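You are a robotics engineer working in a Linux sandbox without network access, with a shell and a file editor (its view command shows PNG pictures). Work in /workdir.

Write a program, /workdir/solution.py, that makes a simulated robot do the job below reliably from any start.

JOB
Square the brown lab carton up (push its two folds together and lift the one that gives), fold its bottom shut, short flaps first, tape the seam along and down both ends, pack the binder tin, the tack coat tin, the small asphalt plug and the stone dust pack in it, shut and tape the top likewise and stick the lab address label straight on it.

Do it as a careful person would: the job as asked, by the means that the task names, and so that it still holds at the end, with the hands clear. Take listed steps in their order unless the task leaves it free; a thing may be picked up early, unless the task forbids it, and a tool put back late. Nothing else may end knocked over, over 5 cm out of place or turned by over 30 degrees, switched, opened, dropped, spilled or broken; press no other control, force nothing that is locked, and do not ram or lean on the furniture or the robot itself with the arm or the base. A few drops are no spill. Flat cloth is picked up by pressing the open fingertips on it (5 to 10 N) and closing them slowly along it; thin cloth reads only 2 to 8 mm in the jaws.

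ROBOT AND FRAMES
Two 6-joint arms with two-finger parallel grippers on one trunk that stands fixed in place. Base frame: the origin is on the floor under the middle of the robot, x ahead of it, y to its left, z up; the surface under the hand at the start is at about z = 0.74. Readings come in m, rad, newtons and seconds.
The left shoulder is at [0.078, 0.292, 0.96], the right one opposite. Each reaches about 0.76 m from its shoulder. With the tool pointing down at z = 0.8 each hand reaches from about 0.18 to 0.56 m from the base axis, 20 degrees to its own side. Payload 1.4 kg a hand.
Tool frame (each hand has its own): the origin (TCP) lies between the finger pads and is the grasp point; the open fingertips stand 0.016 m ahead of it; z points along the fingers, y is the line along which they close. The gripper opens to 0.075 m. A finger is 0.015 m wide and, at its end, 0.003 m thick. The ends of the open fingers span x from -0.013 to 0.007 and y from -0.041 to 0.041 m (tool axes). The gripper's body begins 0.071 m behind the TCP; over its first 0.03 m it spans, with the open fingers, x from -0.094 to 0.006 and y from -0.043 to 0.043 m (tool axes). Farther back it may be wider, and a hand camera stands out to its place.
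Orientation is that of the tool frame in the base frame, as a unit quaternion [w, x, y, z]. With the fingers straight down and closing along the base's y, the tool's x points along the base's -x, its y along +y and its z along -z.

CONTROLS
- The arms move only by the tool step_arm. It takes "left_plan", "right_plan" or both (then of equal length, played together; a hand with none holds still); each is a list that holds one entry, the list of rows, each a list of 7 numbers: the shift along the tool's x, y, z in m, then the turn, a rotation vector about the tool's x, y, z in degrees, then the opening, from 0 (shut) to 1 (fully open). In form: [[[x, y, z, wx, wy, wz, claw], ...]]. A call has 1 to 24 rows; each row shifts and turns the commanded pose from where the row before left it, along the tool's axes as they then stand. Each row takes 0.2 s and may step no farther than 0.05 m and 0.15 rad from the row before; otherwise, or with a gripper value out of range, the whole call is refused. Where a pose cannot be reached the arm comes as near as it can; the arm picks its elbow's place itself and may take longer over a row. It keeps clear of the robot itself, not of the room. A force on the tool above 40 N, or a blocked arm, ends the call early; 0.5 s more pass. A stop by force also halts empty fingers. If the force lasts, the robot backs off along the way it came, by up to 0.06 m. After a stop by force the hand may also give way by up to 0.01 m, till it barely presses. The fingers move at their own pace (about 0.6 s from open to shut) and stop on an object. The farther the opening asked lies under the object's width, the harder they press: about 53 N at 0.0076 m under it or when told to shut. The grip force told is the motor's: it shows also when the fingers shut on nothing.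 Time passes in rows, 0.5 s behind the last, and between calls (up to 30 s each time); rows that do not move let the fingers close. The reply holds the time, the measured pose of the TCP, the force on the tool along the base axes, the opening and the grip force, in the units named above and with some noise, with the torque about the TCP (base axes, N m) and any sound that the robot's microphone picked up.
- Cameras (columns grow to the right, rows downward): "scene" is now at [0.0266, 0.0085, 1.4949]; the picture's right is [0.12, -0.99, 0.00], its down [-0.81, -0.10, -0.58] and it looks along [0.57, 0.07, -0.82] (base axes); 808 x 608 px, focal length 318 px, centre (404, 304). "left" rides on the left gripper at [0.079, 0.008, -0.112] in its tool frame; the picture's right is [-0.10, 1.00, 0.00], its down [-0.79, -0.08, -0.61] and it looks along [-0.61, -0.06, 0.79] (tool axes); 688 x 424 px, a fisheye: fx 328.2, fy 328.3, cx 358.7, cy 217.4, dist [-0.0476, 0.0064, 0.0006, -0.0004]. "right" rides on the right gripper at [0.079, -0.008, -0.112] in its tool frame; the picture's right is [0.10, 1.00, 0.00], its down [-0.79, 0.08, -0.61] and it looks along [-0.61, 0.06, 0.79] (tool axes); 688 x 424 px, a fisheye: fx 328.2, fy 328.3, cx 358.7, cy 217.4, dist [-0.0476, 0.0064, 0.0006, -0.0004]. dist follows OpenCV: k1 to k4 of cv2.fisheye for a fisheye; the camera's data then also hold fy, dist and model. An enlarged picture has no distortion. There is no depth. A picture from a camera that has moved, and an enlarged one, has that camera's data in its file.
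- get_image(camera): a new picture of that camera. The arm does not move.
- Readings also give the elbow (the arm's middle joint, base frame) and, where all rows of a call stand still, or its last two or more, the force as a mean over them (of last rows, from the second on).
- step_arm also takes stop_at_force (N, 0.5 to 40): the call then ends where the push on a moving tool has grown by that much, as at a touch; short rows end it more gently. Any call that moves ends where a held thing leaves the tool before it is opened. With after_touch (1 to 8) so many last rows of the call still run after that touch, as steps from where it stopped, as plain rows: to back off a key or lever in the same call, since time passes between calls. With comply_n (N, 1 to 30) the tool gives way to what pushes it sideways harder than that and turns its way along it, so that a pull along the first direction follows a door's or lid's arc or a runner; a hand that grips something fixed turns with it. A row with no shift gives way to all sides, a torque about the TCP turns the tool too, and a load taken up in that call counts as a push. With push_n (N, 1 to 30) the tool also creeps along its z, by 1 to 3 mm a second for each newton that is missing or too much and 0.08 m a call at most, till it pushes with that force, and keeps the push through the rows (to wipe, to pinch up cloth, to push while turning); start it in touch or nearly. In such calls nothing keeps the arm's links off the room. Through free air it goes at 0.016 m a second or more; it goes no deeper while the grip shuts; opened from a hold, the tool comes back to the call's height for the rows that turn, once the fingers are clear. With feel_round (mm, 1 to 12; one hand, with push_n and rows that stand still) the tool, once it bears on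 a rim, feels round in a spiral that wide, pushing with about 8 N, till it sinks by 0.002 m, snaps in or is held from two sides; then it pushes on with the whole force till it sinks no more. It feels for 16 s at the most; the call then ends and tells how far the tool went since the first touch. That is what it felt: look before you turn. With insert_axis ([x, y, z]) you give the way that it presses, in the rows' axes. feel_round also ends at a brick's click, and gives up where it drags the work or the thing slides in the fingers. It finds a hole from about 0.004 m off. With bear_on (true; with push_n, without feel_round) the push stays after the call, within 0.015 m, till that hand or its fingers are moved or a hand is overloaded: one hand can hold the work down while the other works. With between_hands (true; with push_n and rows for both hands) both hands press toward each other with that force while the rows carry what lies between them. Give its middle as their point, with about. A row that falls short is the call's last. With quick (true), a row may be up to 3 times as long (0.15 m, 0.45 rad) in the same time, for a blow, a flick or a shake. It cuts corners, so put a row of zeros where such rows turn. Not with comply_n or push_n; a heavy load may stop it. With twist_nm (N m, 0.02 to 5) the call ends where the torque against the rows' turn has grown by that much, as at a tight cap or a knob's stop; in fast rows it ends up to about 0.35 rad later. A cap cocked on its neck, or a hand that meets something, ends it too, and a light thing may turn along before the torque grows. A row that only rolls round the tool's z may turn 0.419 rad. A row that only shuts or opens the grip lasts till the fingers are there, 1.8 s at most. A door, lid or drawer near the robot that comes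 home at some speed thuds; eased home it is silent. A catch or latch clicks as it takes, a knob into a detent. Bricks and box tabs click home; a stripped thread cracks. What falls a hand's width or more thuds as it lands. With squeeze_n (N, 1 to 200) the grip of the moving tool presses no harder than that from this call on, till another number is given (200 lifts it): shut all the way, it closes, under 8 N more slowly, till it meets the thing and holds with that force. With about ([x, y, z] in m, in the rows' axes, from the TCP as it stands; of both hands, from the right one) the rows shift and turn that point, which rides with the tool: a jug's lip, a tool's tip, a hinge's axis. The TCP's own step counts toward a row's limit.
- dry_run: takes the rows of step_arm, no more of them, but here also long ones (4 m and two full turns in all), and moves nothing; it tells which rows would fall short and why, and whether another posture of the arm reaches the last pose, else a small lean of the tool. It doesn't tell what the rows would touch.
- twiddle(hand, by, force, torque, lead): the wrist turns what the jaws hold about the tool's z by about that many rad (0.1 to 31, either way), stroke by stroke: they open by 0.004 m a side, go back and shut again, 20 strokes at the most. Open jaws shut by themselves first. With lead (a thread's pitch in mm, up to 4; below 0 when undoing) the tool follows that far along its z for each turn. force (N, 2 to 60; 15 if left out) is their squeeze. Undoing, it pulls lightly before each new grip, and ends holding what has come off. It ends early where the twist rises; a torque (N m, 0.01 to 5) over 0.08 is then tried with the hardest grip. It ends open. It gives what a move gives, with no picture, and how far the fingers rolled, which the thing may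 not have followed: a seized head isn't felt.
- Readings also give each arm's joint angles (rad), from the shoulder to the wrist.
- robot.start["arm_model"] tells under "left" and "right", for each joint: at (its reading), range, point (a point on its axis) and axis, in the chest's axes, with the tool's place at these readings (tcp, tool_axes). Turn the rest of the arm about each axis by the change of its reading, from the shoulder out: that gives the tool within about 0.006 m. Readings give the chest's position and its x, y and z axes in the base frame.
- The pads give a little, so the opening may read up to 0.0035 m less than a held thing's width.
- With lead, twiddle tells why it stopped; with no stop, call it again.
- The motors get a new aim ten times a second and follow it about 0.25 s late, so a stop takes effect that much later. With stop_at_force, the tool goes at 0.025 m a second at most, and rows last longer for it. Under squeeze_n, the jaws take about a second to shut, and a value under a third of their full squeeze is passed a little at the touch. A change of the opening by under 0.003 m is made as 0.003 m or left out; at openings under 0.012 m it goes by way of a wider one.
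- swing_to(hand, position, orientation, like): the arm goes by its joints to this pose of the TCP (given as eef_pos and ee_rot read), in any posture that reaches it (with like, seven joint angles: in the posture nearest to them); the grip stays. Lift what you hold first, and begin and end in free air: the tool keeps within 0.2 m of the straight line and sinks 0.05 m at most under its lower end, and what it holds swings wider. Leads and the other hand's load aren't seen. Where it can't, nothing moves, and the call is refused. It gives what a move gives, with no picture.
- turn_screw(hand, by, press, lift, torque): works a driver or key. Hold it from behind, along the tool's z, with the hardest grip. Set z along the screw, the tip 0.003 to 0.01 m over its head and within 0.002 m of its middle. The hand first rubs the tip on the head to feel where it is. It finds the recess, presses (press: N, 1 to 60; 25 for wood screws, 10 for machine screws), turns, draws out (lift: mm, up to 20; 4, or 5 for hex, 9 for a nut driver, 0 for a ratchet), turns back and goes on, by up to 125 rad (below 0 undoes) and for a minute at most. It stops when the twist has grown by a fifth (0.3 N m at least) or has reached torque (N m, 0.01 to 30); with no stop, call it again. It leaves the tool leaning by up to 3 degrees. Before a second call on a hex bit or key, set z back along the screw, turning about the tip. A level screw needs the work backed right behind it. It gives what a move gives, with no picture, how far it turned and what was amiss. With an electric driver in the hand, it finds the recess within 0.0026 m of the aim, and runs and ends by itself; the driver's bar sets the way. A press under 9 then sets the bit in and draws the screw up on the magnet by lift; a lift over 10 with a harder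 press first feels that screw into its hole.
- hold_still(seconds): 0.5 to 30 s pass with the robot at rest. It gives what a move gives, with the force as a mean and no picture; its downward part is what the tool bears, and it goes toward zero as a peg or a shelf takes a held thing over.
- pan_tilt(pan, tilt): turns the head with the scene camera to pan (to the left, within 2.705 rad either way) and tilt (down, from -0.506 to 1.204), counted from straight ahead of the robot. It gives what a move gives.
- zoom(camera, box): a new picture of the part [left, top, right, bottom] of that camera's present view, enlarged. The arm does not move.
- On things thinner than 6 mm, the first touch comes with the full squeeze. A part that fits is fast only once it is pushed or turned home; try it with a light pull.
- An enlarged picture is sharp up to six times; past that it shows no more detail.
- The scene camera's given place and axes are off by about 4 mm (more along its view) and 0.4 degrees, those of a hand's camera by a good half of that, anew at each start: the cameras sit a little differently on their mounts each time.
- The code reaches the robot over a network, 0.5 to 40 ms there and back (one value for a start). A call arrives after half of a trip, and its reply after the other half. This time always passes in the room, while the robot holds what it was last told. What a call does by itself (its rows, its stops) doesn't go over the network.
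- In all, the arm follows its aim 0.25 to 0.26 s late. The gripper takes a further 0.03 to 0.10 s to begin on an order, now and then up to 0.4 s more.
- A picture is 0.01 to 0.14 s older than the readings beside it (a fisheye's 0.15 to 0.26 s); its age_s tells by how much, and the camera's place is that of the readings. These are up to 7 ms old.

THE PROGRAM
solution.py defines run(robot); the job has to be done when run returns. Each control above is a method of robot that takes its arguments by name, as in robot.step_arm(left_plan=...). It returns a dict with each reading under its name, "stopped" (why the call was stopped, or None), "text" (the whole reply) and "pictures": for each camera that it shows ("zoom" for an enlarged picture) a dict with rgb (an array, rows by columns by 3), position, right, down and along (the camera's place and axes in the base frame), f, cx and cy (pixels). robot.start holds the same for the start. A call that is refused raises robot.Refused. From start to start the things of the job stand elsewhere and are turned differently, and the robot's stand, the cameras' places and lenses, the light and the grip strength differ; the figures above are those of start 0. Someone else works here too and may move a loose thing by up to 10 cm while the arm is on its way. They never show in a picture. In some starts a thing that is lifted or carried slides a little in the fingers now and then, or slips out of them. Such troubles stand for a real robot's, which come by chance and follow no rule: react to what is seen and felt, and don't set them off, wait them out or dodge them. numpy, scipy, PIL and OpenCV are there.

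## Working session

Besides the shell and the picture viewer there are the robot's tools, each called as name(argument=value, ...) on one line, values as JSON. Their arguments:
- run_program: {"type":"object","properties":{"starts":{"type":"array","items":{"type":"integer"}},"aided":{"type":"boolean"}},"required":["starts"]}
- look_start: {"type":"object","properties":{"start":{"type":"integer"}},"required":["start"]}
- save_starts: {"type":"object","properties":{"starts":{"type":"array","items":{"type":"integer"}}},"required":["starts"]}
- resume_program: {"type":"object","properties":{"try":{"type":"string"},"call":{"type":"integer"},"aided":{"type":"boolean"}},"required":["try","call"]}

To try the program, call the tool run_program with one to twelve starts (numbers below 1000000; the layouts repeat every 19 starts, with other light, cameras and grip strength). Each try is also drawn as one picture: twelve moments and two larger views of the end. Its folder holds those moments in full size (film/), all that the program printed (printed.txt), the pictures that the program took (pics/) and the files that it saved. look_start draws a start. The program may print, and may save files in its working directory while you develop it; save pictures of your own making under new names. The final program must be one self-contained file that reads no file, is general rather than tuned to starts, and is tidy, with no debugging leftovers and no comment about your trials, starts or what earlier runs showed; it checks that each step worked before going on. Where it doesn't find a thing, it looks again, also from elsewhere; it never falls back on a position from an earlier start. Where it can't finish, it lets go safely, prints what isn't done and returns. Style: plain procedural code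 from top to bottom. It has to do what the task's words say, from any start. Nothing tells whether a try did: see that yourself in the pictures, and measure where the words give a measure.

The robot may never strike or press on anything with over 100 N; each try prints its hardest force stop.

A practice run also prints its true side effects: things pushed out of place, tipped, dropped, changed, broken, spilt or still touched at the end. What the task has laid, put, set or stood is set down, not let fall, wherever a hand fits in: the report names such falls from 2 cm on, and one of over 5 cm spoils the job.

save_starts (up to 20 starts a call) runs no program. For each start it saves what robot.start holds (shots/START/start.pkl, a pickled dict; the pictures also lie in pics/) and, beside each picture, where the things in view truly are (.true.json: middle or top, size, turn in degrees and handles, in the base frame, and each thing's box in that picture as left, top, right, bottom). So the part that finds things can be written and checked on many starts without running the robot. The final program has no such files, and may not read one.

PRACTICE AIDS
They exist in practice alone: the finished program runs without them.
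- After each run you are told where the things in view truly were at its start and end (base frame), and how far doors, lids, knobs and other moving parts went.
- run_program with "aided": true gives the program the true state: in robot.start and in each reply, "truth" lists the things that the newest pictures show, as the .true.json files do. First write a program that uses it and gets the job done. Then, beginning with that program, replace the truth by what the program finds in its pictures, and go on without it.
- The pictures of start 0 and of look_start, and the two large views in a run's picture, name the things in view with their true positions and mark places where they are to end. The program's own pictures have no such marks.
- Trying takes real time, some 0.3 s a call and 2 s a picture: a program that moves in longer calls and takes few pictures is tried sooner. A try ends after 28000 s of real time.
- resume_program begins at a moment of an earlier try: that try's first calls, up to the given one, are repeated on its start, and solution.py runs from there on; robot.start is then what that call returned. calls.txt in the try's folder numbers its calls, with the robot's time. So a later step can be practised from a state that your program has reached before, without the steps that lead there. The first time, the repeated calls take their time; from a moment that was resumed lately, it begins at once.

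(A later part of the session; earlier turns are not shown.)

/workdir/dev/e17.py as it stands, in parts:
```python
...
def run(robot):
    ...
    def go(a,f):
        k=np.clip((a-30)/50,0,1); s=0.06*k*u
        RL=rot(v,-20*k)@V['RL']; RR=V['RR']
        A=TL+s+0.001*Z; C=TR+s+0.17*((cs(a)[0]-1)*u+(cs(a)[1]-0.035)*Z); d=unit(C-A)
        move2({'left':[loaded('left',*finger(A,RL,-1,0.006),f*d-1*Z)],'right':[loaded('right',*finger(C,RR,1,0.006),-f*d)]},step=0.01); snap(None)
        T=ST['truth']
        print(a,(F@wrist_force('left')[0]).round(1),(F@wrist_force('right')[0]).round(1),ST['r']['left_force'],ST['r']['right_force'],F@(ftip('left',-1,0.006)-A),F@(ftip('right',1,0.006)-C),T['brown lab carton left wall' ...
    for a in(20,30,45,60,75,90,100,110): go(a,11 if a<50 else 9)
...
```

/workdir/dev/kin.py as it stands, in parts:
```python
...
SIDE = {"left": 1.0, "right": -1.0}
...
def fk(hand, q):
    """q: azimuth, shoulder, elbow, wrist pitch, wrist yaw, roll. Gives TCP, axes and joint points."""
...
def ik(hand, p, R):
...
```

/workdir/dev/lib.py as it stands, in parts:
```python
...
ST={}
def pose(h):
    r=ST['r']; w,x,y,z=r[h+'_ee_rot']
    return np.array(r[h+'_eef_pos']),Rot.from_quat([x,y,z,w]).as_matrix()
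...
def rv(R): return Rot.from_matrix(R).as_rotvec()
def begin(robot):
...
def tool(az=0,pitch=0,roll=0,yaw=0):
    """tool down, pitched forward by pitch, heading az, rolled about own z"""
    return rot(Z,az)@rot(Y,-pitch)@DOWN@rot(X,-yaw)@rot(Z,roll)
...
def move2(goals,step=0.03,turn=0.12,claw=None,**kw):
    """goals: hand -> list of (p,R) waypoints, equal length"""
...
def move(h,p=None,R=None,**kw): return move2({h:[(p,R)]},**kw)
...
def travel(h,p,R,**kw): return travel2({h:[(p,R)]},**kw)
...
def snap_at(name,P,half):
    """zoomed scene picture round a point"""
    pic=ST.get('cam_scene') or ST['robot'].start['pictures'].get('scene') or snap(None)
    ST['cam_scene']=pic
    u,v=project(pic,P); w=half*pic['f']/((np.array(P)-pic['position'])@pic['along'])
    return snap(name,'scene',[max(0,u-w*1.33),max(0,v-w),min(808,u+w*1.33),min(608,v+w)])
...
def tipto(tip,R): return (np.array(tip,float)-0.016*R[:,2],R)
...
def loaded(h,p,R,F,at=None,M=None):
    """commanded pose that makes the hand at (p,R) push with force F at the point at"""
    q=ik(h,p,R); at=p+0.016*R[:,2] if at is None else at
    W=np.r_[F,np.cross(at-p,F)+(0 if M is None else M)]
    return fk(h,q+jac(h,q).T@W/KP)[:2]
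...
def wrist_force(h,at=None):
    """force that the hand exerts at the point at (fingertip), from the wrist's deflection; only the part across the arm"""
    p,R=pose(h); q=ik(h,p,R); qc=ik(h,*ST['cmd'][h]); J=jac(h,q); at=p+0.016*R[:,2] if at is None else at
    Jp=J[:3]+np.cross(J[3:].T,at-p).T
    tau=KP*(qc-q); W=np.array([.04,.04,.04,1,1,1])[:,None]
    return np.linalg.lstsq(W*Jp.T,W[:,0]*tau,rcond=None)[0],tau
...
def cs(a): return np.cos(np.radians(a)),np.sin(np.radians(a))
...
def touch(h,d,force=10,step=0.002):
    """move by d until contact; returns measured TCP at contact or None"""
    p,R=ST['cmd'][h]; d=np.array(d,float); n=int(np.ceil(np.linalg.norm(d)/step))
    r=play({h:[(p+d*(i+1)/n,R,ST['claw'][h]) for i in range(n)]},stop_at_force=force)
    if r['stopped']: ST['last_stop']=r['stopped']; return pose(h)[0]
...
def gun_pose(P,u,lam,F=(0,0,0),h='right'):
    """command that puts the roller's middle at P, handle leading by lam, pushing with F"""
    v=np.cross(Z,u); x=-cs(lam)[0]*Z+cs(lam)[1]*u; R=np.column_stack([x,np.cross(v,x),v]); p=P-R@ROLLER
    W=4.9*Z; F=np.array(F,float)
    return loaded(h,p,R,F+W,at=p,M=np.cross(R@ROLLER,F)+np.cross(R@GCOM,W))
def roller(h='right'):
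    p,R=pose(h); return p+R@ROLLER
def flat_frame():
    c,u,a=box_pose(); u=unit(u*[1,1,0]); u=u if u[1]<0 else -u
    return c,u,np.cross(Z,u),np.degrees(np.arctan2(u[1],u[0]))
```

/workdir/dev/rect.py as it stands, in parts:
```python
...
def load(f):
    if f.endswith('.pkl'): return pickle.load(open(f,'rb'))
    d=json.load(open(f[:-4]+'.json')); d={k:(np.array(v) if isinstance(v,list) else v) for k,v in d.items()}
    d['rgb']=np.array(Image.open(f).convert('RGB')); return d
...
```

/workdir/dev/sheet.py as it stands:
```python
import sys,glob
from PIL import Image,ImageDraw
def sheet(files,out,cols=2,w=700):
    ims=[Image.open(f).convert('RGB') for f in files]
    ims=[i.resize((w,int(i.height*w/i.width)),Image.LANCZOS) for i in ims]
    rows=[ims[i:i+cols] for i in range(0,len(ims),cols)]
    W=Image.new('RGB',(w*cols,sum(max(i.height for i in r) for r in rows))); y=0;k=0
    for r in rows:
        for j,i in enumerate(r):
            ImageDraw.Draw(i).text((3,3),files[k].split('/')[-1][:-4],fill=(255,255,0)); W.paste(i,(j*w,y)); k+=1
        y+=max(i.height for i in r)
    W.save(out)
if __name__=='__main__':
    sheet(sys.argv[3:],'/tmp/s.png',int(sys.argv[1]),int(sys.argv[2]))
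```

resume_program(try="051_start9", call=274, aided=true)

```text
start 9: the program ran to its end; ended at 465 s after 47 calls; force stops 0; side effects: lc carton back bottom is still touched; lc carton front bottom is still touched; lc gun is still touched; picture: runs/052_start9/film.png
truly, at the start (base frame, m): binder tin middle [0.692, 0.063, 0.758], turned -178.0 degrees; brown lab carton inside top [0.415, 0.135, 0.828], turned -90.0 degrees; tack coat tin middle [0.658, -0.103, 0.758], turned 163.0 degrees; small asphalt plug middle [0.718, -0.337, 0.759], turned -10.0 degrees; stone dust pack middle [0.635, 0.306, 0.757], turned -151.0 degrees; lab address label middle [0.455, 0.38, 0.815], turned -90.0 degrees; brown lab carton back bottom flap middle [0.366, -0.035, 0.752], turned to 0.0 degrees (shut 90.0, open 0.0); brown lab carton back wall middle [0.46, -0.035, 0.752], turned to 178.0 degrees (shut 90.0, open 0.0); brown lab carton left bottom flap middle [0.37, 0.175, 0.749], turned to 0.0 degrees (shut 90.0, open 0.0); brown lab carton front bottom flap middle [0.366, 0.135, 0.742], turned to 0.0 degrees (shut 90.0, open 0.0); brown lab carton left wall middle [0.46, 0.175, 0.749], turned to 2.0 degrees (shut 90.0, open 0.0); label feeder middle [0.481, 0.38, 0.777], turned -90.0 degrees; brown lab carton back top flap middle [0.554, -0.035, 0.752], turned to 0.0 degrees (shut 90.0, open 0.0); red tape gun middle [0.466, -0.271, 0.769], turned 10.0 degrees; brown lab carton left top flap middle [0.55, 0.175, 0.749], turned to 0.0 degrees (shut 90.0, open 0.0); brown lab carton front top flap middle [0.554, 0.135, 0.742], turned to 0.0 degrees (shut 90.0, open 0.0)
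truly, at the end (base frame, m): brown lab carton middle [0.33, -0.012, 0.876], turned -88.0 degrees; binder tin middle [0.692, 0.063, 0.758], turned -178.0 degrees; brown lab carton inside top [0.417, -0.01, 0.921], turned -88.0 degrees; tack coat tin middle [0.658, -0.103, 0.758], turned 163.0 degrees; small asphalt plug middle [0.718, -0.337, 0.759], turned -10.0 degrees; stone dust pack middle [0.635, 0.306, 0.757], turned -151.0 degrees; lab address label middle [0.455, 0.38, 0.815], turned -90.0 degrees; brown lab carton left bottom flap middle [0.414, 0.073, 0.914], turned to 102.5 degrees (shut 90.0, open 0.0); brown lab carton front bottom flap middle [0.373, -0.011, 0.93], turned to 86.3 degrees (shut 90.0, open 0.0); red tape gun middle [0.427, -0.258, 1.014], turned 88.0 degrees; brown lab carton back bottom flap middle [0.461, -0.012, 0.926], turned to 90.9 degrees (shut 90.0, open 0.0); brown lab carton left wall middle [0.413, 0.115, 0.876], turned to 88.8 degrees (shut 90.0, open 0.0); brown lab carton back wall middle [0.504, -0.01, 0.876], turned to 91.2 degrees (shut 90.0, open 0.0); brown lab carton right bottom flap middle [0.42, -0.097, 0.911], turned to 107.0 degrees (shut 90.0, open 0.0); brown lab carton left top flap middle [0.413, 0.115, 0.786], turned to -0.0 degrees (shut 90.0, open 0.0); brown lab carton front top flap middle [0.33, -0.012, 0.783], turned to -0.0 degrees (shut 90.0, open 0.0)
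truly, parts that move: brown lab carton back bottom flap turns from 90 (shut) to 0 (open) degrees: 0 at the start, 0 to 90.9 on the way, 90.9 at the end; brown lab carton back wall turns from 90 (shut) to 0 (open) degrees: 178 at the start, 88.8 to 178 on the way, 91.2 at the end; brown lab carton left bottom flap turns from 90 (shut) to 0 (open) degrees: 0 at the start, 0 to 102.9 on the way, 102.5 at the end; brown lab carton front bottom flap turns from 90 (shut) to 0 (open) degrees: 0 at the start, 0 to 91.1 on the way, 86.3 at the end; brown lab carton left wall turns from 90 (shut) to 0 (open) degrees: 2 at the start, 2 to 91.2 on the way, 88.8 at the end; brown lab carton back top flap turns from 90 (shut) to 0 (open) degrees: 0 at the start, -3.2 to 3.4 on the way, -0.3 at the end; brown lab carton left top flap turns from 90 (shut) to 0 (open) degrees: 0 at the start, 0 to 0 on the way, -0 at the end; brown lab carton front top flap turns from 90 (shut) to 0 (open) degrees: 0 at the start, -2.5 to 3.4 on the way, -0 at the end
up 394.5 long 53.5 51.7 87.7 [ 0.386  -0.0735  0.876 ] -89.5 [ 2.4 -2.2  2.7] [0.3755 0.0502 0.9861] 
carried 410.9 long 53.4 51.6 87.7 [ 0.415 -0.013  0.876] -88.2 [ 10.2 -11.7  -0.5] [0.4093 0.1807 0.9032] 
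{'centre': [0.411, -0.394, 0.769], 'yaw': 63.0, 'tilt': 0}
{'centre': [0.41, -0.394, 0.77], 'yaw': 62.0, 'tilt': 2} [-0.0002 -0.001  -0.0006]
[33] lifted t=444.4 rt=43 | r p=[ 0.3983 -0.4566  0.9081] e=[ -2.4  -2.9 -17.1] er=[-0.7  2.  -0.4] F=[4.7, -2.4, -4.5] w=0.0217 
{'centre': [0.407, -0.4, 0.902], 'yaw': 62.0, 'tilt': 6}
over 451.4 long 53.4 51.6 87.7 [ 0.415 -0.013  0.876] -88.2 [ 2.2 -1.8  3.5] [0.4056 0.0195 0.9877] 
hold 458.9 long 86.1 90.9 88.6 [ 0.416  -0.0115  0.876 ] -88.6 [  0.5  -1.7 -21.9] [0.3998 0.0258 0.9242] 
[45] ready t=464.3 rt=67 | r p=[ 0.4191 -0.2491  1.0831] e=[ -1.7  -0.9 -41.4] er=[-1.3  8.1 -0.1] F=[2.8, -1.6, -1.5] w=0.0217 
[ 0.0059 -0.0283  0.0096] {'centre': [0.427, -0.258, 1.014], 'yaw': 88.0, 'tilt': 90} {'name': 'red tape gun', 'centre': [0.427, -0.258, 1.014], 'size': [0.307, 0.125, 0.058], 'yaw': 88.0, 'tilt': 90, 'foot_top_z': [0.852, 1.177], 'handles': [[0.426, -0.259, 1.109]]}
```

```bash
cd /workdir/runs/052_start9; python3 ../../dev/sheet.py 2 800 b.png c.png d.png e.png
```

```text
(no output)
```

View /tmp/s.png

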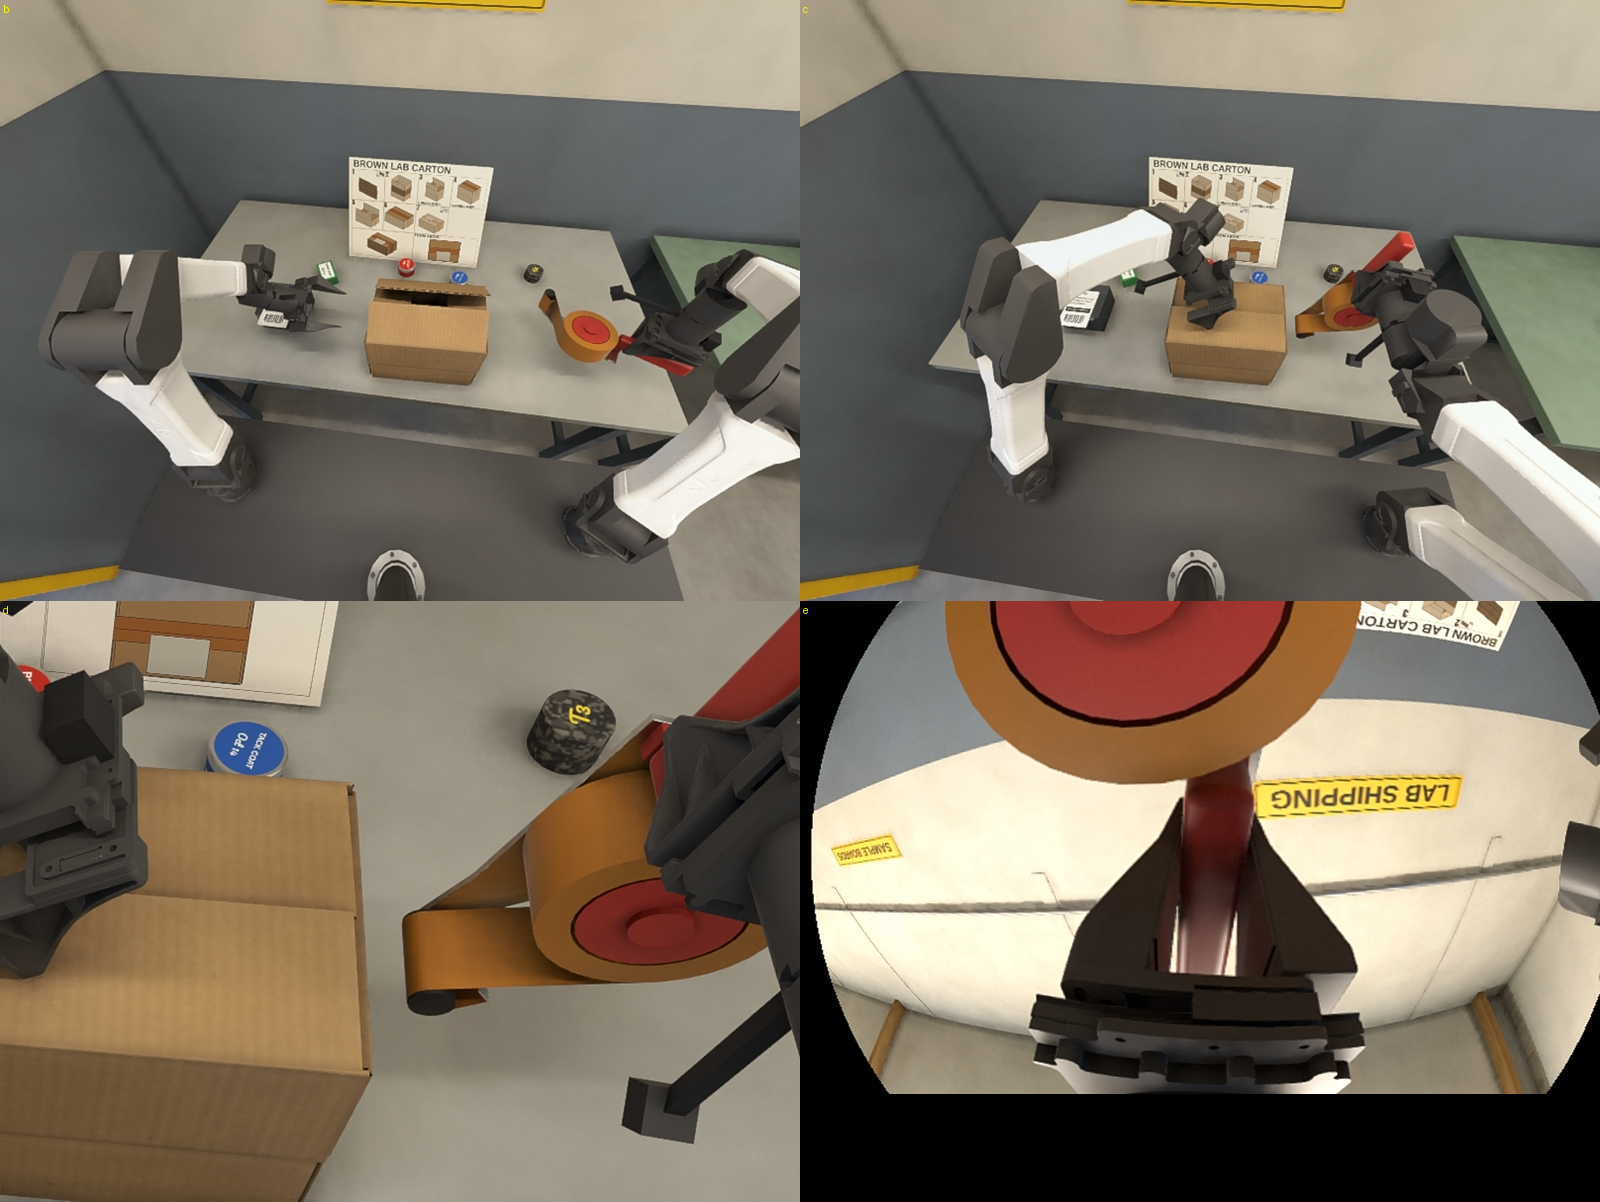

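```bash
cd /workdir; tail -3 runs/052_start9/calls.txt | cut -c1-150
cat > dev/e27.py <<'E'
from lib import *
def run(robot):
    begin(robot); T=ST['truth']; h='right'; V=ST['V']; c,u=V['c'],V['u']; v=np.cross(Z,u)
    def rep(tag,pic=None):
        if pic: snap_at(pic,c+0.08*u+0.05*Z,0.12)
        d=roller()-c; r=ST['r']; g=lambda n: T['brown lab carton '+n]['now']
        print(tag,r['time'],'roller',np.array([d@u,d@v,d@Z]),'F',wrist_force(h,roller())[0].round(1),r['right_force'],'box',flat_frame()[0]-c,g('front bottom flap'),g('back bottom flap'),r['stopped'] or '',[l for l in r['text'].split('\n') if 'ound' in l or 'heard' in l])
    P=lambda a,z: c+a*u+z*Z-0.004*v
    z0=-0.005
    move(h,*gun_pose(P(0.16,z0),u,-10),step=0.01); rep('near')
    move(h,*gun_pose(P(0.141,z0),u,-10,-3*u),step=0.01); rep('3N')
    move(h,*gun_pose(P(0.141,z0),u,-10,-7*u),step=0.01); rep('7N','a')
    move(h,*gun_pose(P(0.141,0.025),u,-10,-6*u+2*Z),step=0.006); rep('up','b')
    move(h,*gun_pose(P(0.141,0.055),u,-10,-5*u+2*Z),step=0.006); rep('up','c')
    move2({h:[gun_pose(P(0.129+0.012*cs(a)[0],0.055+0.012*cs(a)[1]),u,0,-5*(cs(a)[0]*u+cs(a)[1]*Z)+2*(cs(a)[0]*Z-cs(a)[1]*u)) for a in (30,60,90)]},step=0.006); rep('corner','d')
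    move(h,*gun_pose(P(0.08,0.067),u,5,-8*Z-2*u),step=0.008); rep('top','e')
    move(h,*gun_pose(P(0.03,0.067),u,10,-8*Z-2*u),step=0.008); rep('top','f')
    print([ (n,t) for n,t in T.items() if 'tape' in n or 'strip' in n]); print(ST['r']['text'][:100])
E
dev/use.sh e27.py; cat dev/use.sh; cat dev/mock.py
```

```text
319 464.4 s get_image
320 464.8 s zoom
321 465.1 s get_image
#!/bin/bash
# make solution.py a thin wrapper round a dev script
{ echo "import sys; sys.path.insert(0,'/workdir/dev')"; cat /workdir/dev/$1; } > /workdir/solution.py
"""kinematic stand-in for the robot: python mock.py script.py start  (static truth, perfect tracking)"""
import sys,runpy,pickle,os
sys.path.insert(0,'/workdir/dev')
from lib import *
from layouts import truth
class Mock:
    class Refused(Exception): pass
    def __init__(s,n,over=None):
        s.start=pickle.load(open(f'/workdir/shots/{n}/start.pkl','rb')); s.T=truth(n); s.T.update(over or {}); s.start['truth']=list(s.T.values())
        s.r={k:v for k,v in s.start.items() if k not in('pictures','truth')}; s.n=0; s.warn=set()
        s.P={}
        for h in SIDE:
            w,x,y,z=s.r[h+'_ee_rot']; s.P[h]=(np.array(s.r[h+'_eef_pos']),Rot.from_quat([x,y,z,w]).as_matrix())
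    def reply(s,**k):
        s.n+=1
        for h in SIDE: s.r[h+'_eef_pos']=list(s.P[h][0]); s.r[h+'_ee_rot']=quat(s.P[h][1])
        return dict(s.r,text='',stopped=None,**k)
    def say(s,*a):
        if (s.n,a[0],a[1]) not in s.warn: s.warn.add((s.n,a[0],a[1])); print('   MOCK call',s.n+1,*a)
    def step_arm(s,**kw):
        pl={h:kw[h+'_plan'][0] for h in SIDE if h+'_plan' in kw}
        worst={}
        for i in range(len(next(iter(pl.values())))):
            for h,rows in pl.items():
                r=np.array(rows[i]); p,R=s.P[h]; s.P[h]=(p+R@r[:3],R@Rot.from_rotvec(np.radians(r[3:6])).as_matrix()); s.r[h+'_grip_width']=0.075*r[6]
                if margin(h,*s.P[h])<0: s.say(h,'limit',s.P[h][0],ik(h,*s.P[h]))
                if -1<body_gap(h,*s.P[h],0.075*r[6])<0: s.say(h,'body',s.P[h][0])
                g=gaps(*s.P[h],0.075*r[6],s.T)
                for k,x in g.items():
                    if x<worst.get((h,k),(0.004,))[0]: worst[h,k]=(x,s.P[h][0])
            d=arms_apart(s.P['left'],s.P['right'],s.r['left_grip_width'],s.r['right_grip_width'])
            if d<0.03: s.say('both','near',d)
        for k,x in worst.items(): s.say(*k,*x)
        return dict(s.reply(),stopped='touch' if 'stop_at_force' in kw else None)
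    def get_image(s,camera): return s.reply(pictures={camera:s.start['pictures'][camera]},truth=list(s.T.values()))
    def zoom(s,camera,box): return s.reply(pictures={'zoom':s.start['pictures'][camera]},truth=list(s.T.values()))
    def hold_still(s,seconds): return s.reply()
    def pan_tilt(s,pan,tilt): return s.reply()
if __name__=='__main__':
    f=os.path.abspath(sys.argv[1]); os.makedirs('/tmp/mock',exist_ok=True); os.chdir('/tmp/mock')
    if sys.argv[2].isdigit(): M=Mock(int(sys.argv[2]))
    else:   # run folder and robot time: the logged state at that moment
        L=pickle.load(open(f'/workdir/runs/{sys.argv[2]}/cmdlog.pkl','rb')); key=[k for k in L if k[0]<=float(sys.argv[3])+0.06][-1]
        cmd,claw,T,V=pickle.loads(L[key]); M=Mock(int(sys.argv[2].split('start')[1])%19,T); M.P=dict(cmd)
        for h,p in zip(SIDE,key[1:]): M.r[h+'_grip_width']=0.075*claw[h]; M.start[h+'_eef_pos']=list(p)
        M.start['time']=key[0]
    runpy.run_path(f)['run'](M)
```

```bash
cd /workdir; python3 dev/mock.py dev/e27.py 052_start9 465.1 2>&1 | grep -E "MOCK|Error|Trace|!!"
```

```text
(no output)
```

resume_program(try="052_start9", call=321, aided=true)

```text
start 9: the program ran to its end; ended at 487 s after 15 calls; force stops 0; side effects: lc carton back bottom is still touched; lc gun is still touched; picture: runs/053_start9/film.png
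truly, at the start (base frame, m): binder tin middle [0.692, 0.063, 0.758], turned -178.0 degrees; brown lab carton inside top [0.415, 0.135, 0.828], turned -90.0 degrees; tack coat tin middle [0.658, -0.103, 0.758], turned 163.0 degrees; small asphalt plug middle [0.718, -0.337, 0.759], turned -10.0 degrees; stone dust pack middle [0.635, 0.306, 0.757], turned -151.0 degrees; lab address label middle [0.455, 0.38, 0.815], turned -90.0 degrees; brown lab carton back bottom flap middle [0.366, -0.035, 0.752], turned to 0.0 degrees (shut 90.0, open 0.0); brown lab carton back wall middle [0.46, -0.035, 0.752], turned to 178.0 degrees (shut 90.0, open 0.0); brown lab carton left bottom flap middle [0.37, 0.175, 0.749], turned to 0.0 degrees (shut 90.0, open 0.0); brown lab carton front bottom flap middle [0.366, 0.135, 0.742], turned to 0.0 degrees (shut 90.0, open 0.0); brown lab carton left wall middle [0.46, 0.175, 0.749], turned to 2.0 degrees (shut 90.0, open 0.0); label feeder middle [0.481, 0.38, 0.777], turned -90.0 degrees; brown lab carton back top flap middle [0.554, -0.035, 0.752], turned to 0.0 degrees (shut 90.0, open 0.0); red tape gun middle [0.466, -0.271, 0.769], turned 10.0 degrees; brown lab carton left top flap middle [0.55, 0.175, 0.749], turned to 0.0 degrees (shut 90.0, open 0.0); brown lab carton front top flap middle [0.554, 0.135, 0.742], turned to 0.0 degrees (shut 90.0, open 0.0)
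truly, at the end (base frame, m): brown lab carton middle [0.338, -0.017, 0.876], turned -84.0 degrees; binder tin middle [0.692, 0.063, 0.758], turned -178.0 degrees; brown lab carton inside top [0.425, -0.009, 0.921], turned -84.0 degrees; tack coat tin middle [0.658, -0.103, 0.758], turned 163.0 degrees; small asphalt plug middle [0.718, -0.337, 0.759], turned -10.0 degrees; stone dust pack middle [0.635, 0.306, 0.757], turned -151.0 degrees; lab address label middle [0.455, 0.38, 0.815], turned -90.0 degrees; brown lab carton front bottom flap middle [0.381, -0.013, 0.935], turned to 79.2 degrees (shut 90.0, open 0.0); brown lab carton left bottom flap middle [0.416, 0.072, 0.914], turned to 102.5 degrees (shut 90.0, open 0.0); red tape gun middle [0.412, -0.053, 1.105], turned -61.0 degrees; brown lab carton back bottom flap middle [0.469, -0.011, 0.933], turned to 82.5 degrees (shut 90.0, open 0.0); brown lab carton left wall middle [0.413, 0.114, 0.876], turned to 87.8 degrees (shut 90.0, open 0.0); brown lab carton right bottom flap middle [0.435, -0.097, 0.912], turned to 105.5 degrees (shut 90.0, open 0.0); brown lab carton back wall middle [0.512, -0.007, 0.876], turned to 92.2 degrees (shut 90.0, open 0.0); brown lab carton right wall middle [0.437, -0.138, 0.876], turned to 87.8 degrees (shut 90.0, open 0.0); brown lab carton left top flap middle [0.413, 0.114, 0.787], turned to -0.0 degrees (shut 90.0, open 0.0)
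truly, parts that move: brown lab carton back bottom flap turns from 90 (shut) to 0 (open) degrees: 0 at the start, 0 to 90.9 on the way, 82.5 at the end; brown lab carton back wall turns from 90 (shut) to 0 (open) degrees: 178 at the start, 91.2 to 178 on the way, 92.2 at the end; brown lab carton left bottom flap turns from 90 (shut) to 0 (open) degrees: 0 at the start, 0 to 102.6 on the way, 102.5 at the end; brown lab carton front bottom flap turns from 90 (shut) to 0 (open) degrees: 0 at the start, 0 to 90.6 on the way, 79.2 at the end; brown lab carton left wall turns from 90 (shut) to 0 (open) degrees: 2 at the start, 2 to 88.8 on the way, 87.8 at the end; brown lab carton back top flap turns from 90 (shut) to 0 (open) degrees: 0 at the start, -1.3 to 0 on the way, -0.3 at the end; brown lab carton left top flap turns from 90 (shut) to 0 (open) degrees: 0 at the start, 0 to 0 on the way, -0 at the end; brown lab carton front top flap turns from 90 (shut) to 0 (open) degrees: 0 at the start, -0.1 to 2.3 on the way, 1.5 at the end
near 466.1 roller [0.1595 0.0021 0.0056] F [-5.8 -3.5  9.7] [1.1, -2.7, 0.7] box [0. 0. 0.] 86.3 90.9  []
3N 467.4 roller [0.1336 0.0027 0.0051] F [-16.   -5.2  18.2] [-0.6, -4.9, -5.5] box [0.0005 0.     0.    ] 86.3 90.9  []
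7N 468.6 roller [0.1302 0.0025 0.0065] F [-13.3  -0.5  15.6] [-0.6, -5.8, -3.5] box [0.0005 0.     0.    ] 86.4 90.9  []
up 471.8 roller [ 0.153  -0.017   0.0041] F [0. 0. 0.] [0.2, -1.5, -1.9] box [ 0.0045 -0.0075  0.    ] 75.9 84.7 stopped in row 9 (right hand): the arm was blocked; the commanded pose is now the measured one ['heard: rip, rip, snap']
up 477.5 roller [0.0736 0.0171 0.1545] F [ 0.3 -0.9  0.2] [-0.6, -0.1, -4.6] box [ 0.009  -0.0005  0.    ] 71.1 82.2  ['heard: rip, snap']
corner 481.6 roller [0.0972 0.0019 0.0961] F [ 5.8  1.4 -6.7] [-3.7, -2.1, -6.0] box [ 0.009  -0.0005  0.    ] 75.3 82.2  []
top 484.3 roller [ 0.0614 -0.0037  0.0842] F [ 4.8  2.4 -9.6] [-3.7, -5.3, -3.3] box [ 0.009  -0.0005  0.    ] 82.0 82.4  []
top 487.0 roller [ 0.0096 -0.0022  0.088 ] F [-8.8  2.4 -3.6] [0.3, -0.3, 0.6] box [ 0.009  -0.0005  0.    ] 79.2 82.5  []
[('red tape gun', {'name': 'red tape gun', 'centre': [0.412, -0.053, 1.105], 'size': [0.307, 0.125, 0.058], 'yaw': -61.0, 'tilt': 95, 'foot_top_z': [0.94, 1.269], 'handles': [[0.401, -0.019, 1.193]]})]
time: 487.0
left_eef_pos: [0.407, 0.026, 0.9571]
left_ee_rot: [0.213, 0.667, 0.682, -0.209]
left_for
```

```bash
cd /workdir/runs/053_start9; python3 ../../dev/sheet.py 3 620 a.png b.png c.png d.png e.png f.png
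```

```text
(no output)
```

View /tmp/s.png

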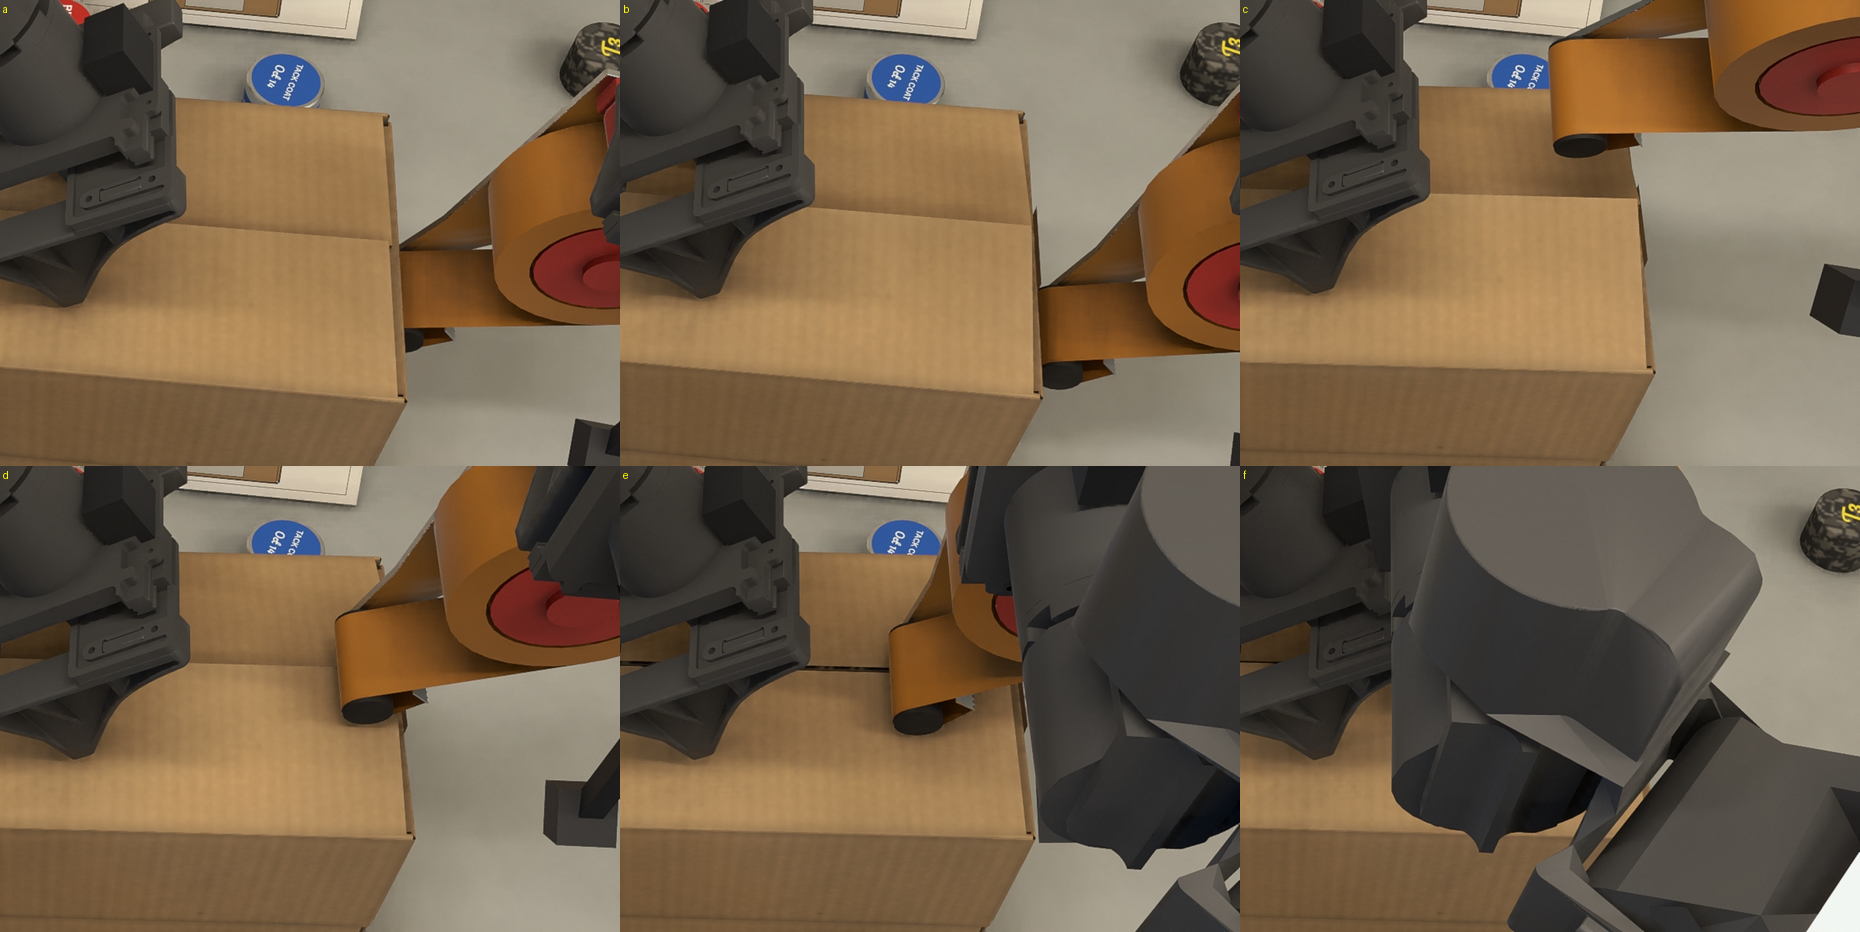

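```bash
cd /workdir/runs/053_start9; ls film; cat calls.txt | tail -16 | cut -c1-200; cd /workdir; python3 - <<'E'
import sys,glob,pickle; sys.path.insert(0,'dev')
from lib import *
out=[]
for f in sorted(glob.glob('runs/*/cmdlog.pkl')):
    L=pickle.load(open(f,'rb')); best=(0,)
    for k,s in L.items():
        cmd=pickle.loads(s)[0]
        for h,p in zip(SIDE,k[1:]):
            e=cmd[h][0]-np.array(p)
            if '053' in f and h=='right': print(k[0],e, np.linalg.norm(e).round(3))
            if np.linalg.norm(e)>best[0]: best=(round(np.linalg.norm(e),3),h,k[0],e)
    if best[0]>0.04: print(f,best)
E
```

```text
00_390s.png
01_390s.png
02_411s.png
03_411s.png
04_434s.png
05_434s.png
06_457s.png
07_457s.png
08_469s.png
09_469s.png
10_487s.png
11_487s.png
321 465.1 s get_image
322 466.1 s step_arm
323 467.4 s step_arm
324 468.6 s step_arm
325 468.6 s get_image
326 468.7 s zoom
327 471.8 s step_arm
328 471.9 s zoom
329 477.5 s step_arm
330 477.6 s zoom
331 481.6 s step_arm
332 481.6 s zoom
333 484.3 s step_arm
334 484.3 s zoom
335 487.0 s step_arm
336 487.0 s zoom
runs/033_start9/cmdlog.pkl (np.float64(0.044), 'left', 44.0, array([-0.0327,  0.015 , -0.0258]))
runs/034_start9/cmdlog.pkl (np.float64(0.05), 'left', 25.1, array([-0.037 ,  0.0175, -0.0284]))
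runs/035_start9/cmdlog.pkl (np.float64(0.051), 'left', 24.2, array([-0.0374,  0.0182, -0.0287]))
runs/037_start9/cmdlog.pkl (np.float64(0.051), 'left', 35.6, array([-0.0393,  0.0157, -0.0286]))
runs/038_start9/cmdlog.pkl (np.float64(0.08), 'left', 30.5, array([-0.0299, -0.0671,  0.0327]))
runs/039_start9/cmdlog.pkl (np.float64(0.055), 'right', 58.1, array([-0.0072,  0.0494,  0.022 ]))
runs/040_start9/cmdlog.pkl (np.float64(0.048), 'right', 59.1, array([-0.0045,  0.0438,  0.0198]))
runs/041_start9/cmdlog.pkl (np.float64(0.053), 'right', 76.3, array([-0.0093, -0.0042, -0.0517]))
runs/042_start9/cmdlog.pkl (np.float64(0.091), 'left', 116.8, array([0.0022, 0.0348, 0.084 ]))
runs/045_start9/cmdlog.pkl (np.float64(0.12), 'right', 268.8, array([-0.0907,  0.0026, -0.079 ]))
runs/047_start9/cmdlog.pkl (np.float64(0.084), 'right', 313.0, array([-0.0598, -0.0042, -0.0585]))
runs/048_start9/cmdlog.pkl (np.float64(0.173), 'left', 301.4, array([ 0.0031, -0.1724, -0.009 ]))
runs/049_start9/cmdlog.pkl (np.float64(0.072), 'left', 323.3, array([-0.0366,  0.0233, -0.0579]))
runs/050_start9/cmdlog.pkl (np.float64(0.084), 'right', 353.5, array([-0.0315, -0.0145, -0.0764]))
runs/051_start9/cmdlog.pkl (np.float64(0.093), 'left', 365.5, array([-0.04  ,  0.0268, -0.08  ]))
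runs/052_start9/cmdlog.pkl (np.float64(0.088), 'left', 458.9, array([-0.0311,  0.0419, -0.0705]))
466.1 [0.0016 0.0028 0.0396] 0.04
467.4 [-0.0009  0.0177  0.0497] 0.053
468.6 [-0.006   0.0361  0.0607] 0.071
471.8 [0. 0. 0.] 0.0
477.5 [0.0036 0.0013 0.0097] 0.01
481.6 [ 0.0068 -0.0038 -0.0226] 0.024
484.3 [ 0.0071 -0.0013 -0.0365] 0.037
487.0 [ 0.0096 -0.0021 -0.0359] 0.037
runs/053_start9/cmdlog.pkl (np.float64(0.11), 'left', 477.5, array([-0.0377,  0.0502, -0.0902]))
```

View /workdir/runs/053_start9/film.png

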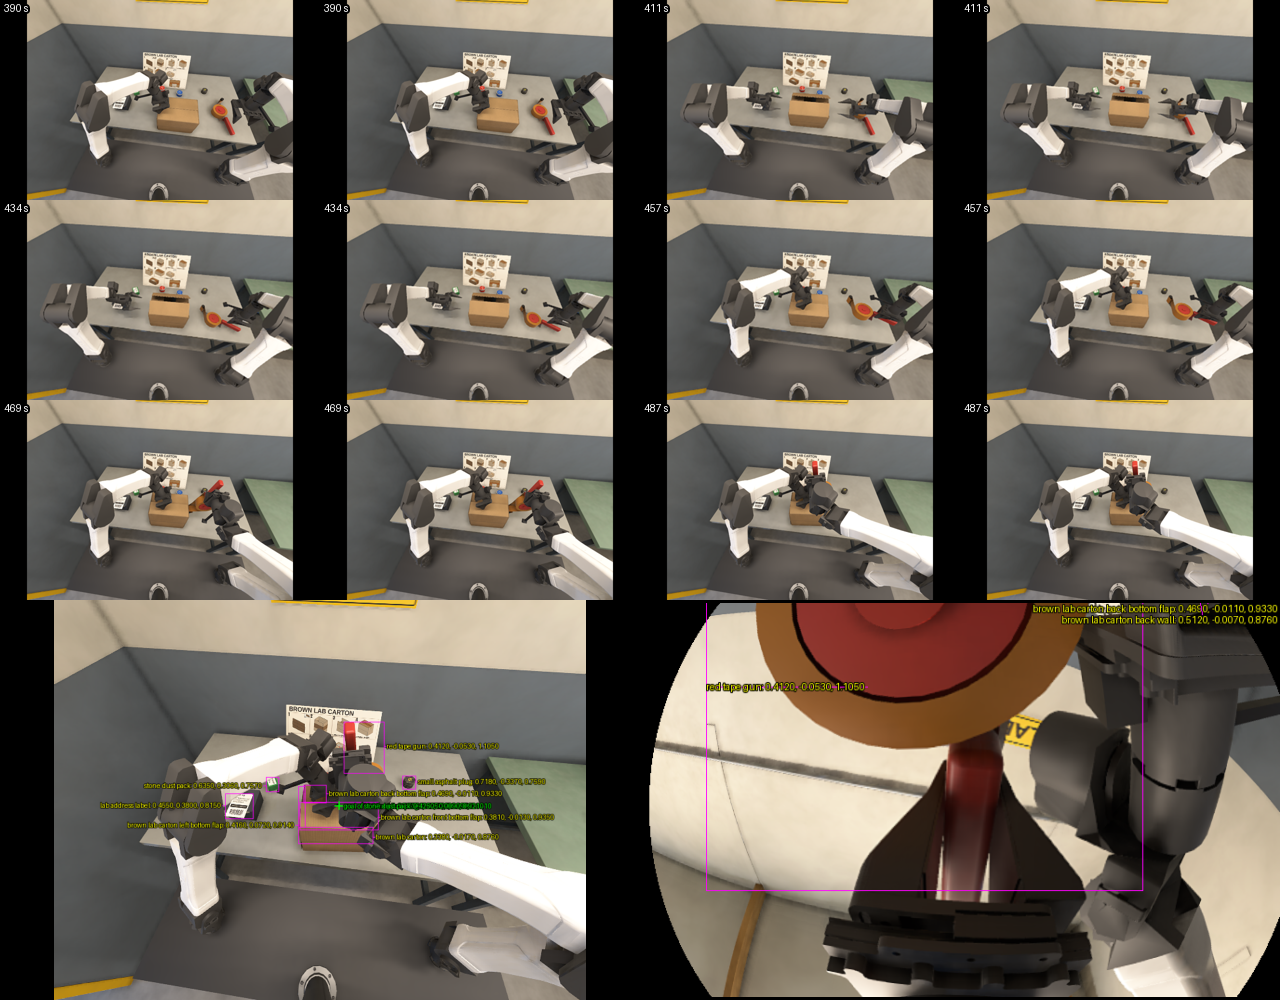

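```bash
cd /workdir; grep -l blocked runs/*/printed.txt runs/*/calls.txt; grep -h blocked runs/*/printed.txt | cut -c1-260; ls runs/053_start9; python3 - <<'E'
import sys,glob,pickle; sys.path.insert(0,'dev')
from lib import *
for f in ['runs/053_start9/a.pkl','runs/053_start9/b.pkl','runs/053_start9/c.pkl']:
    d=pickle.load(open(f,'rb')); print({k:v for k,v in d['state'].items() if 'joint' in k or 'pos' in k or k=='time'})
L=pickle.load(open('runs/053_start9/cmdlog.pkl','rb'))
for k,s in L.items():
    cmd=pickle.loads(s)[0]
    if k[0]<470: print(k[0],ik('right',*cmd['right']),ik('left',*cmd['left']))
E
```

```text
runs/014_start15/printed.txt
runs/053_start9/printed.txt
[10] F24 t=17.2 rt=18 | l p=[0.3752 0.2994 0.7555] e=[0. 0. 0.] er=[0. 0. 0.] F=[0.6, 3.1, 1.0] w=0.0 | r p=[ 0.3243 -0.129   0.7616] e=[0. 0. 0.] er=[0. 0. 0.] F=[1.5, -1.0, -0.3] w=0.0 stopped in row 5 (right hand): the arm was blocked (hand on something out
up 471.8 roller [ 0.153  -0.017   0.0041] F [0. 0. 0.] [0.2, -1.5, -1.9] box [ 0.0045 -0.0075  0.    ] 75.9 84.7 stopped in row 9 (right hand): the arm was blocked; the commanded pose is now the measured one ['heard: rip, rip, snap']
a.pkl
a.png
b.pkl
b.png
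c.pkl
c.png
calls.txt
cmdlog.pkl
d.pkl
d.png
e.pkl
e.png
f.pkl
f.png
film
film.png
pics
printed.txt
solution.py
{'time': 468.6, 'left_eef_pos': [0.4007, 0.0343, 0.9376], 'left_joint angles': [0.559, 0.457, 0.0, 1.447, 0.946, 1.098, -0.901], 'right_eef_pos': [0.4154, -0.2166, 1.0675], 'right_joint angles': [0.351, -0.518, 0.0, 2.676, -0.618, 1.894, 0.211], "right joints allow a turn about the tool's z of": [1.571, -2.269], 'chest position': [-0.0002, -0.0001, 0.96]}
{'time': 471.8, 'left_eef_pos': [0.4071, 0.0235, 0.9546], 'left_joint angles': [0.559, 0.433, 0.0, 1.436, 0.909, 1.061, -0.899], 'right_eef_pos': [0.4126, -0.2256, 1.07], 'right_joint angles': [0.346, -0.553, 0.0, 2.583, -0.387, 1.915, 0.169], "right joints allow a turn about the tool's z of": [1.745, -2.094], 'chest position': [0.0001, 0.0001, 0.96]}
{'time': 477.5, 'left_eef_pos': [0.4068, 0.0259, 0.9575], 'left_joint angles': [0.557, 0.426, 0.0, 1.433, 0.922, 1.072, -0.899], 'right_eef_pos': [0.4023, -0.1941, 1.1943], 'right_joint angles': [0.367, -0.634, 0.0, 2.449, -0.508, 1.799, 0.325], "right joints allow a turn about the tool's z of": [1.571, -2.269], 'chest position': [0.0001, 0.0001, 0.96]}
466.1 [ 0.2624 -0.5674  2.6627 -0.6915 -0.2387  0.1751] [-0.5476  0.5672  1.5406  1.0134 -0.383   0.8972]
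467.4 [ 0.3681 -0.5388  2.6462 -0.7287 -0.2802  0.2446] [-0.5476  0.5672  1.5406  1.0134 -0.383   0.8972]
468.6 [ 0.386  -0.5402  2.641  -0.7589 -0.2125  0.3373] [-0.5476  0.5672  1.5406  1.0134 -0.383   0.8972]
```

```bash
cd /workdir; grep -h blocked runs/014_start15/printed.txt | cut -c230-600; cat > dev/e28.py <<'E'
from lib import *
def run(robot):
    begin(robot); h='right'
    def err(tag):
        p,R=pose(h); pc,Rc=ST['cmd'][h]
        print(tag,'e',(pc-p),round(np.linalg.norm(pc-p),3),'er',round(np.linalg.norm(rv(R@Rc.T)),3),'dq',(ik(h,pc,Rc)-ik(h,p,R)).round(3),ST['r'][h+'_force'],ST['r']['stopped'] or '',flush=True)
    for name,P,R in (('pitch60',[0.52,-0.48,0.745],tool(-15,60,180-62)),('pitch45far',[0.66,-0.50,0.745],tool(-15,45))):
        P=np.array(P); travel(h,*tipto(P+0.08*Z,R),claw=0); move(h,*tipto(P+0.01*Z,R),step=0.01); touch(h,-0.04*Z,6); a=pose(h); err(name+' touch')
        for f in (8,12,14,16,18,20,22,24,27,30,34):
            move(h,*loaded(h,*a,-f*Z),step=0.006); err(f'{name} {f}')
            if ST['r']['stopped']: break
        move(h,*tipto(P+0.08*Z,R),step=0.01)
    # pure rotation against the table
    R=tool(-15,45); P=np.array([0.5,-0.48,0.745]); travel(h,*tipto(P+0.08*Z,R),claw=0); move(h,*tipto(P+0.01*Z,R),step=0.01); touch(h,-0.04*Z,6); a=pose(h); q=ik(h,*a)
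    for d in (0.1,0.14,0.18,0.22,0.26,0.3,0.35,0.4):
        move(h,*fk(h,q+[0,0,0,d,0,0])[:2],step=0.006); err(f'q4 {d}')
        if ST['r']['stopped']: break
    move(h,*tipto(P+0.08*Z,R),step=0.01)
E
sed -i 's/tool(-15,60,180-62)/tool(-15,55,90)/' dev/e28.py
dev/use.sh e28.py;  python3 dev/mock.py dev/e28.py 9 2>&1 | grep -E "MOCK|Error|Trace|!!"
```

```text
 blocked (hand on something outside); the commanded pose is now the measured one
   MOCK call 15 right gun -0.011 [ 0.3269 -0.3937  0.6246]
```

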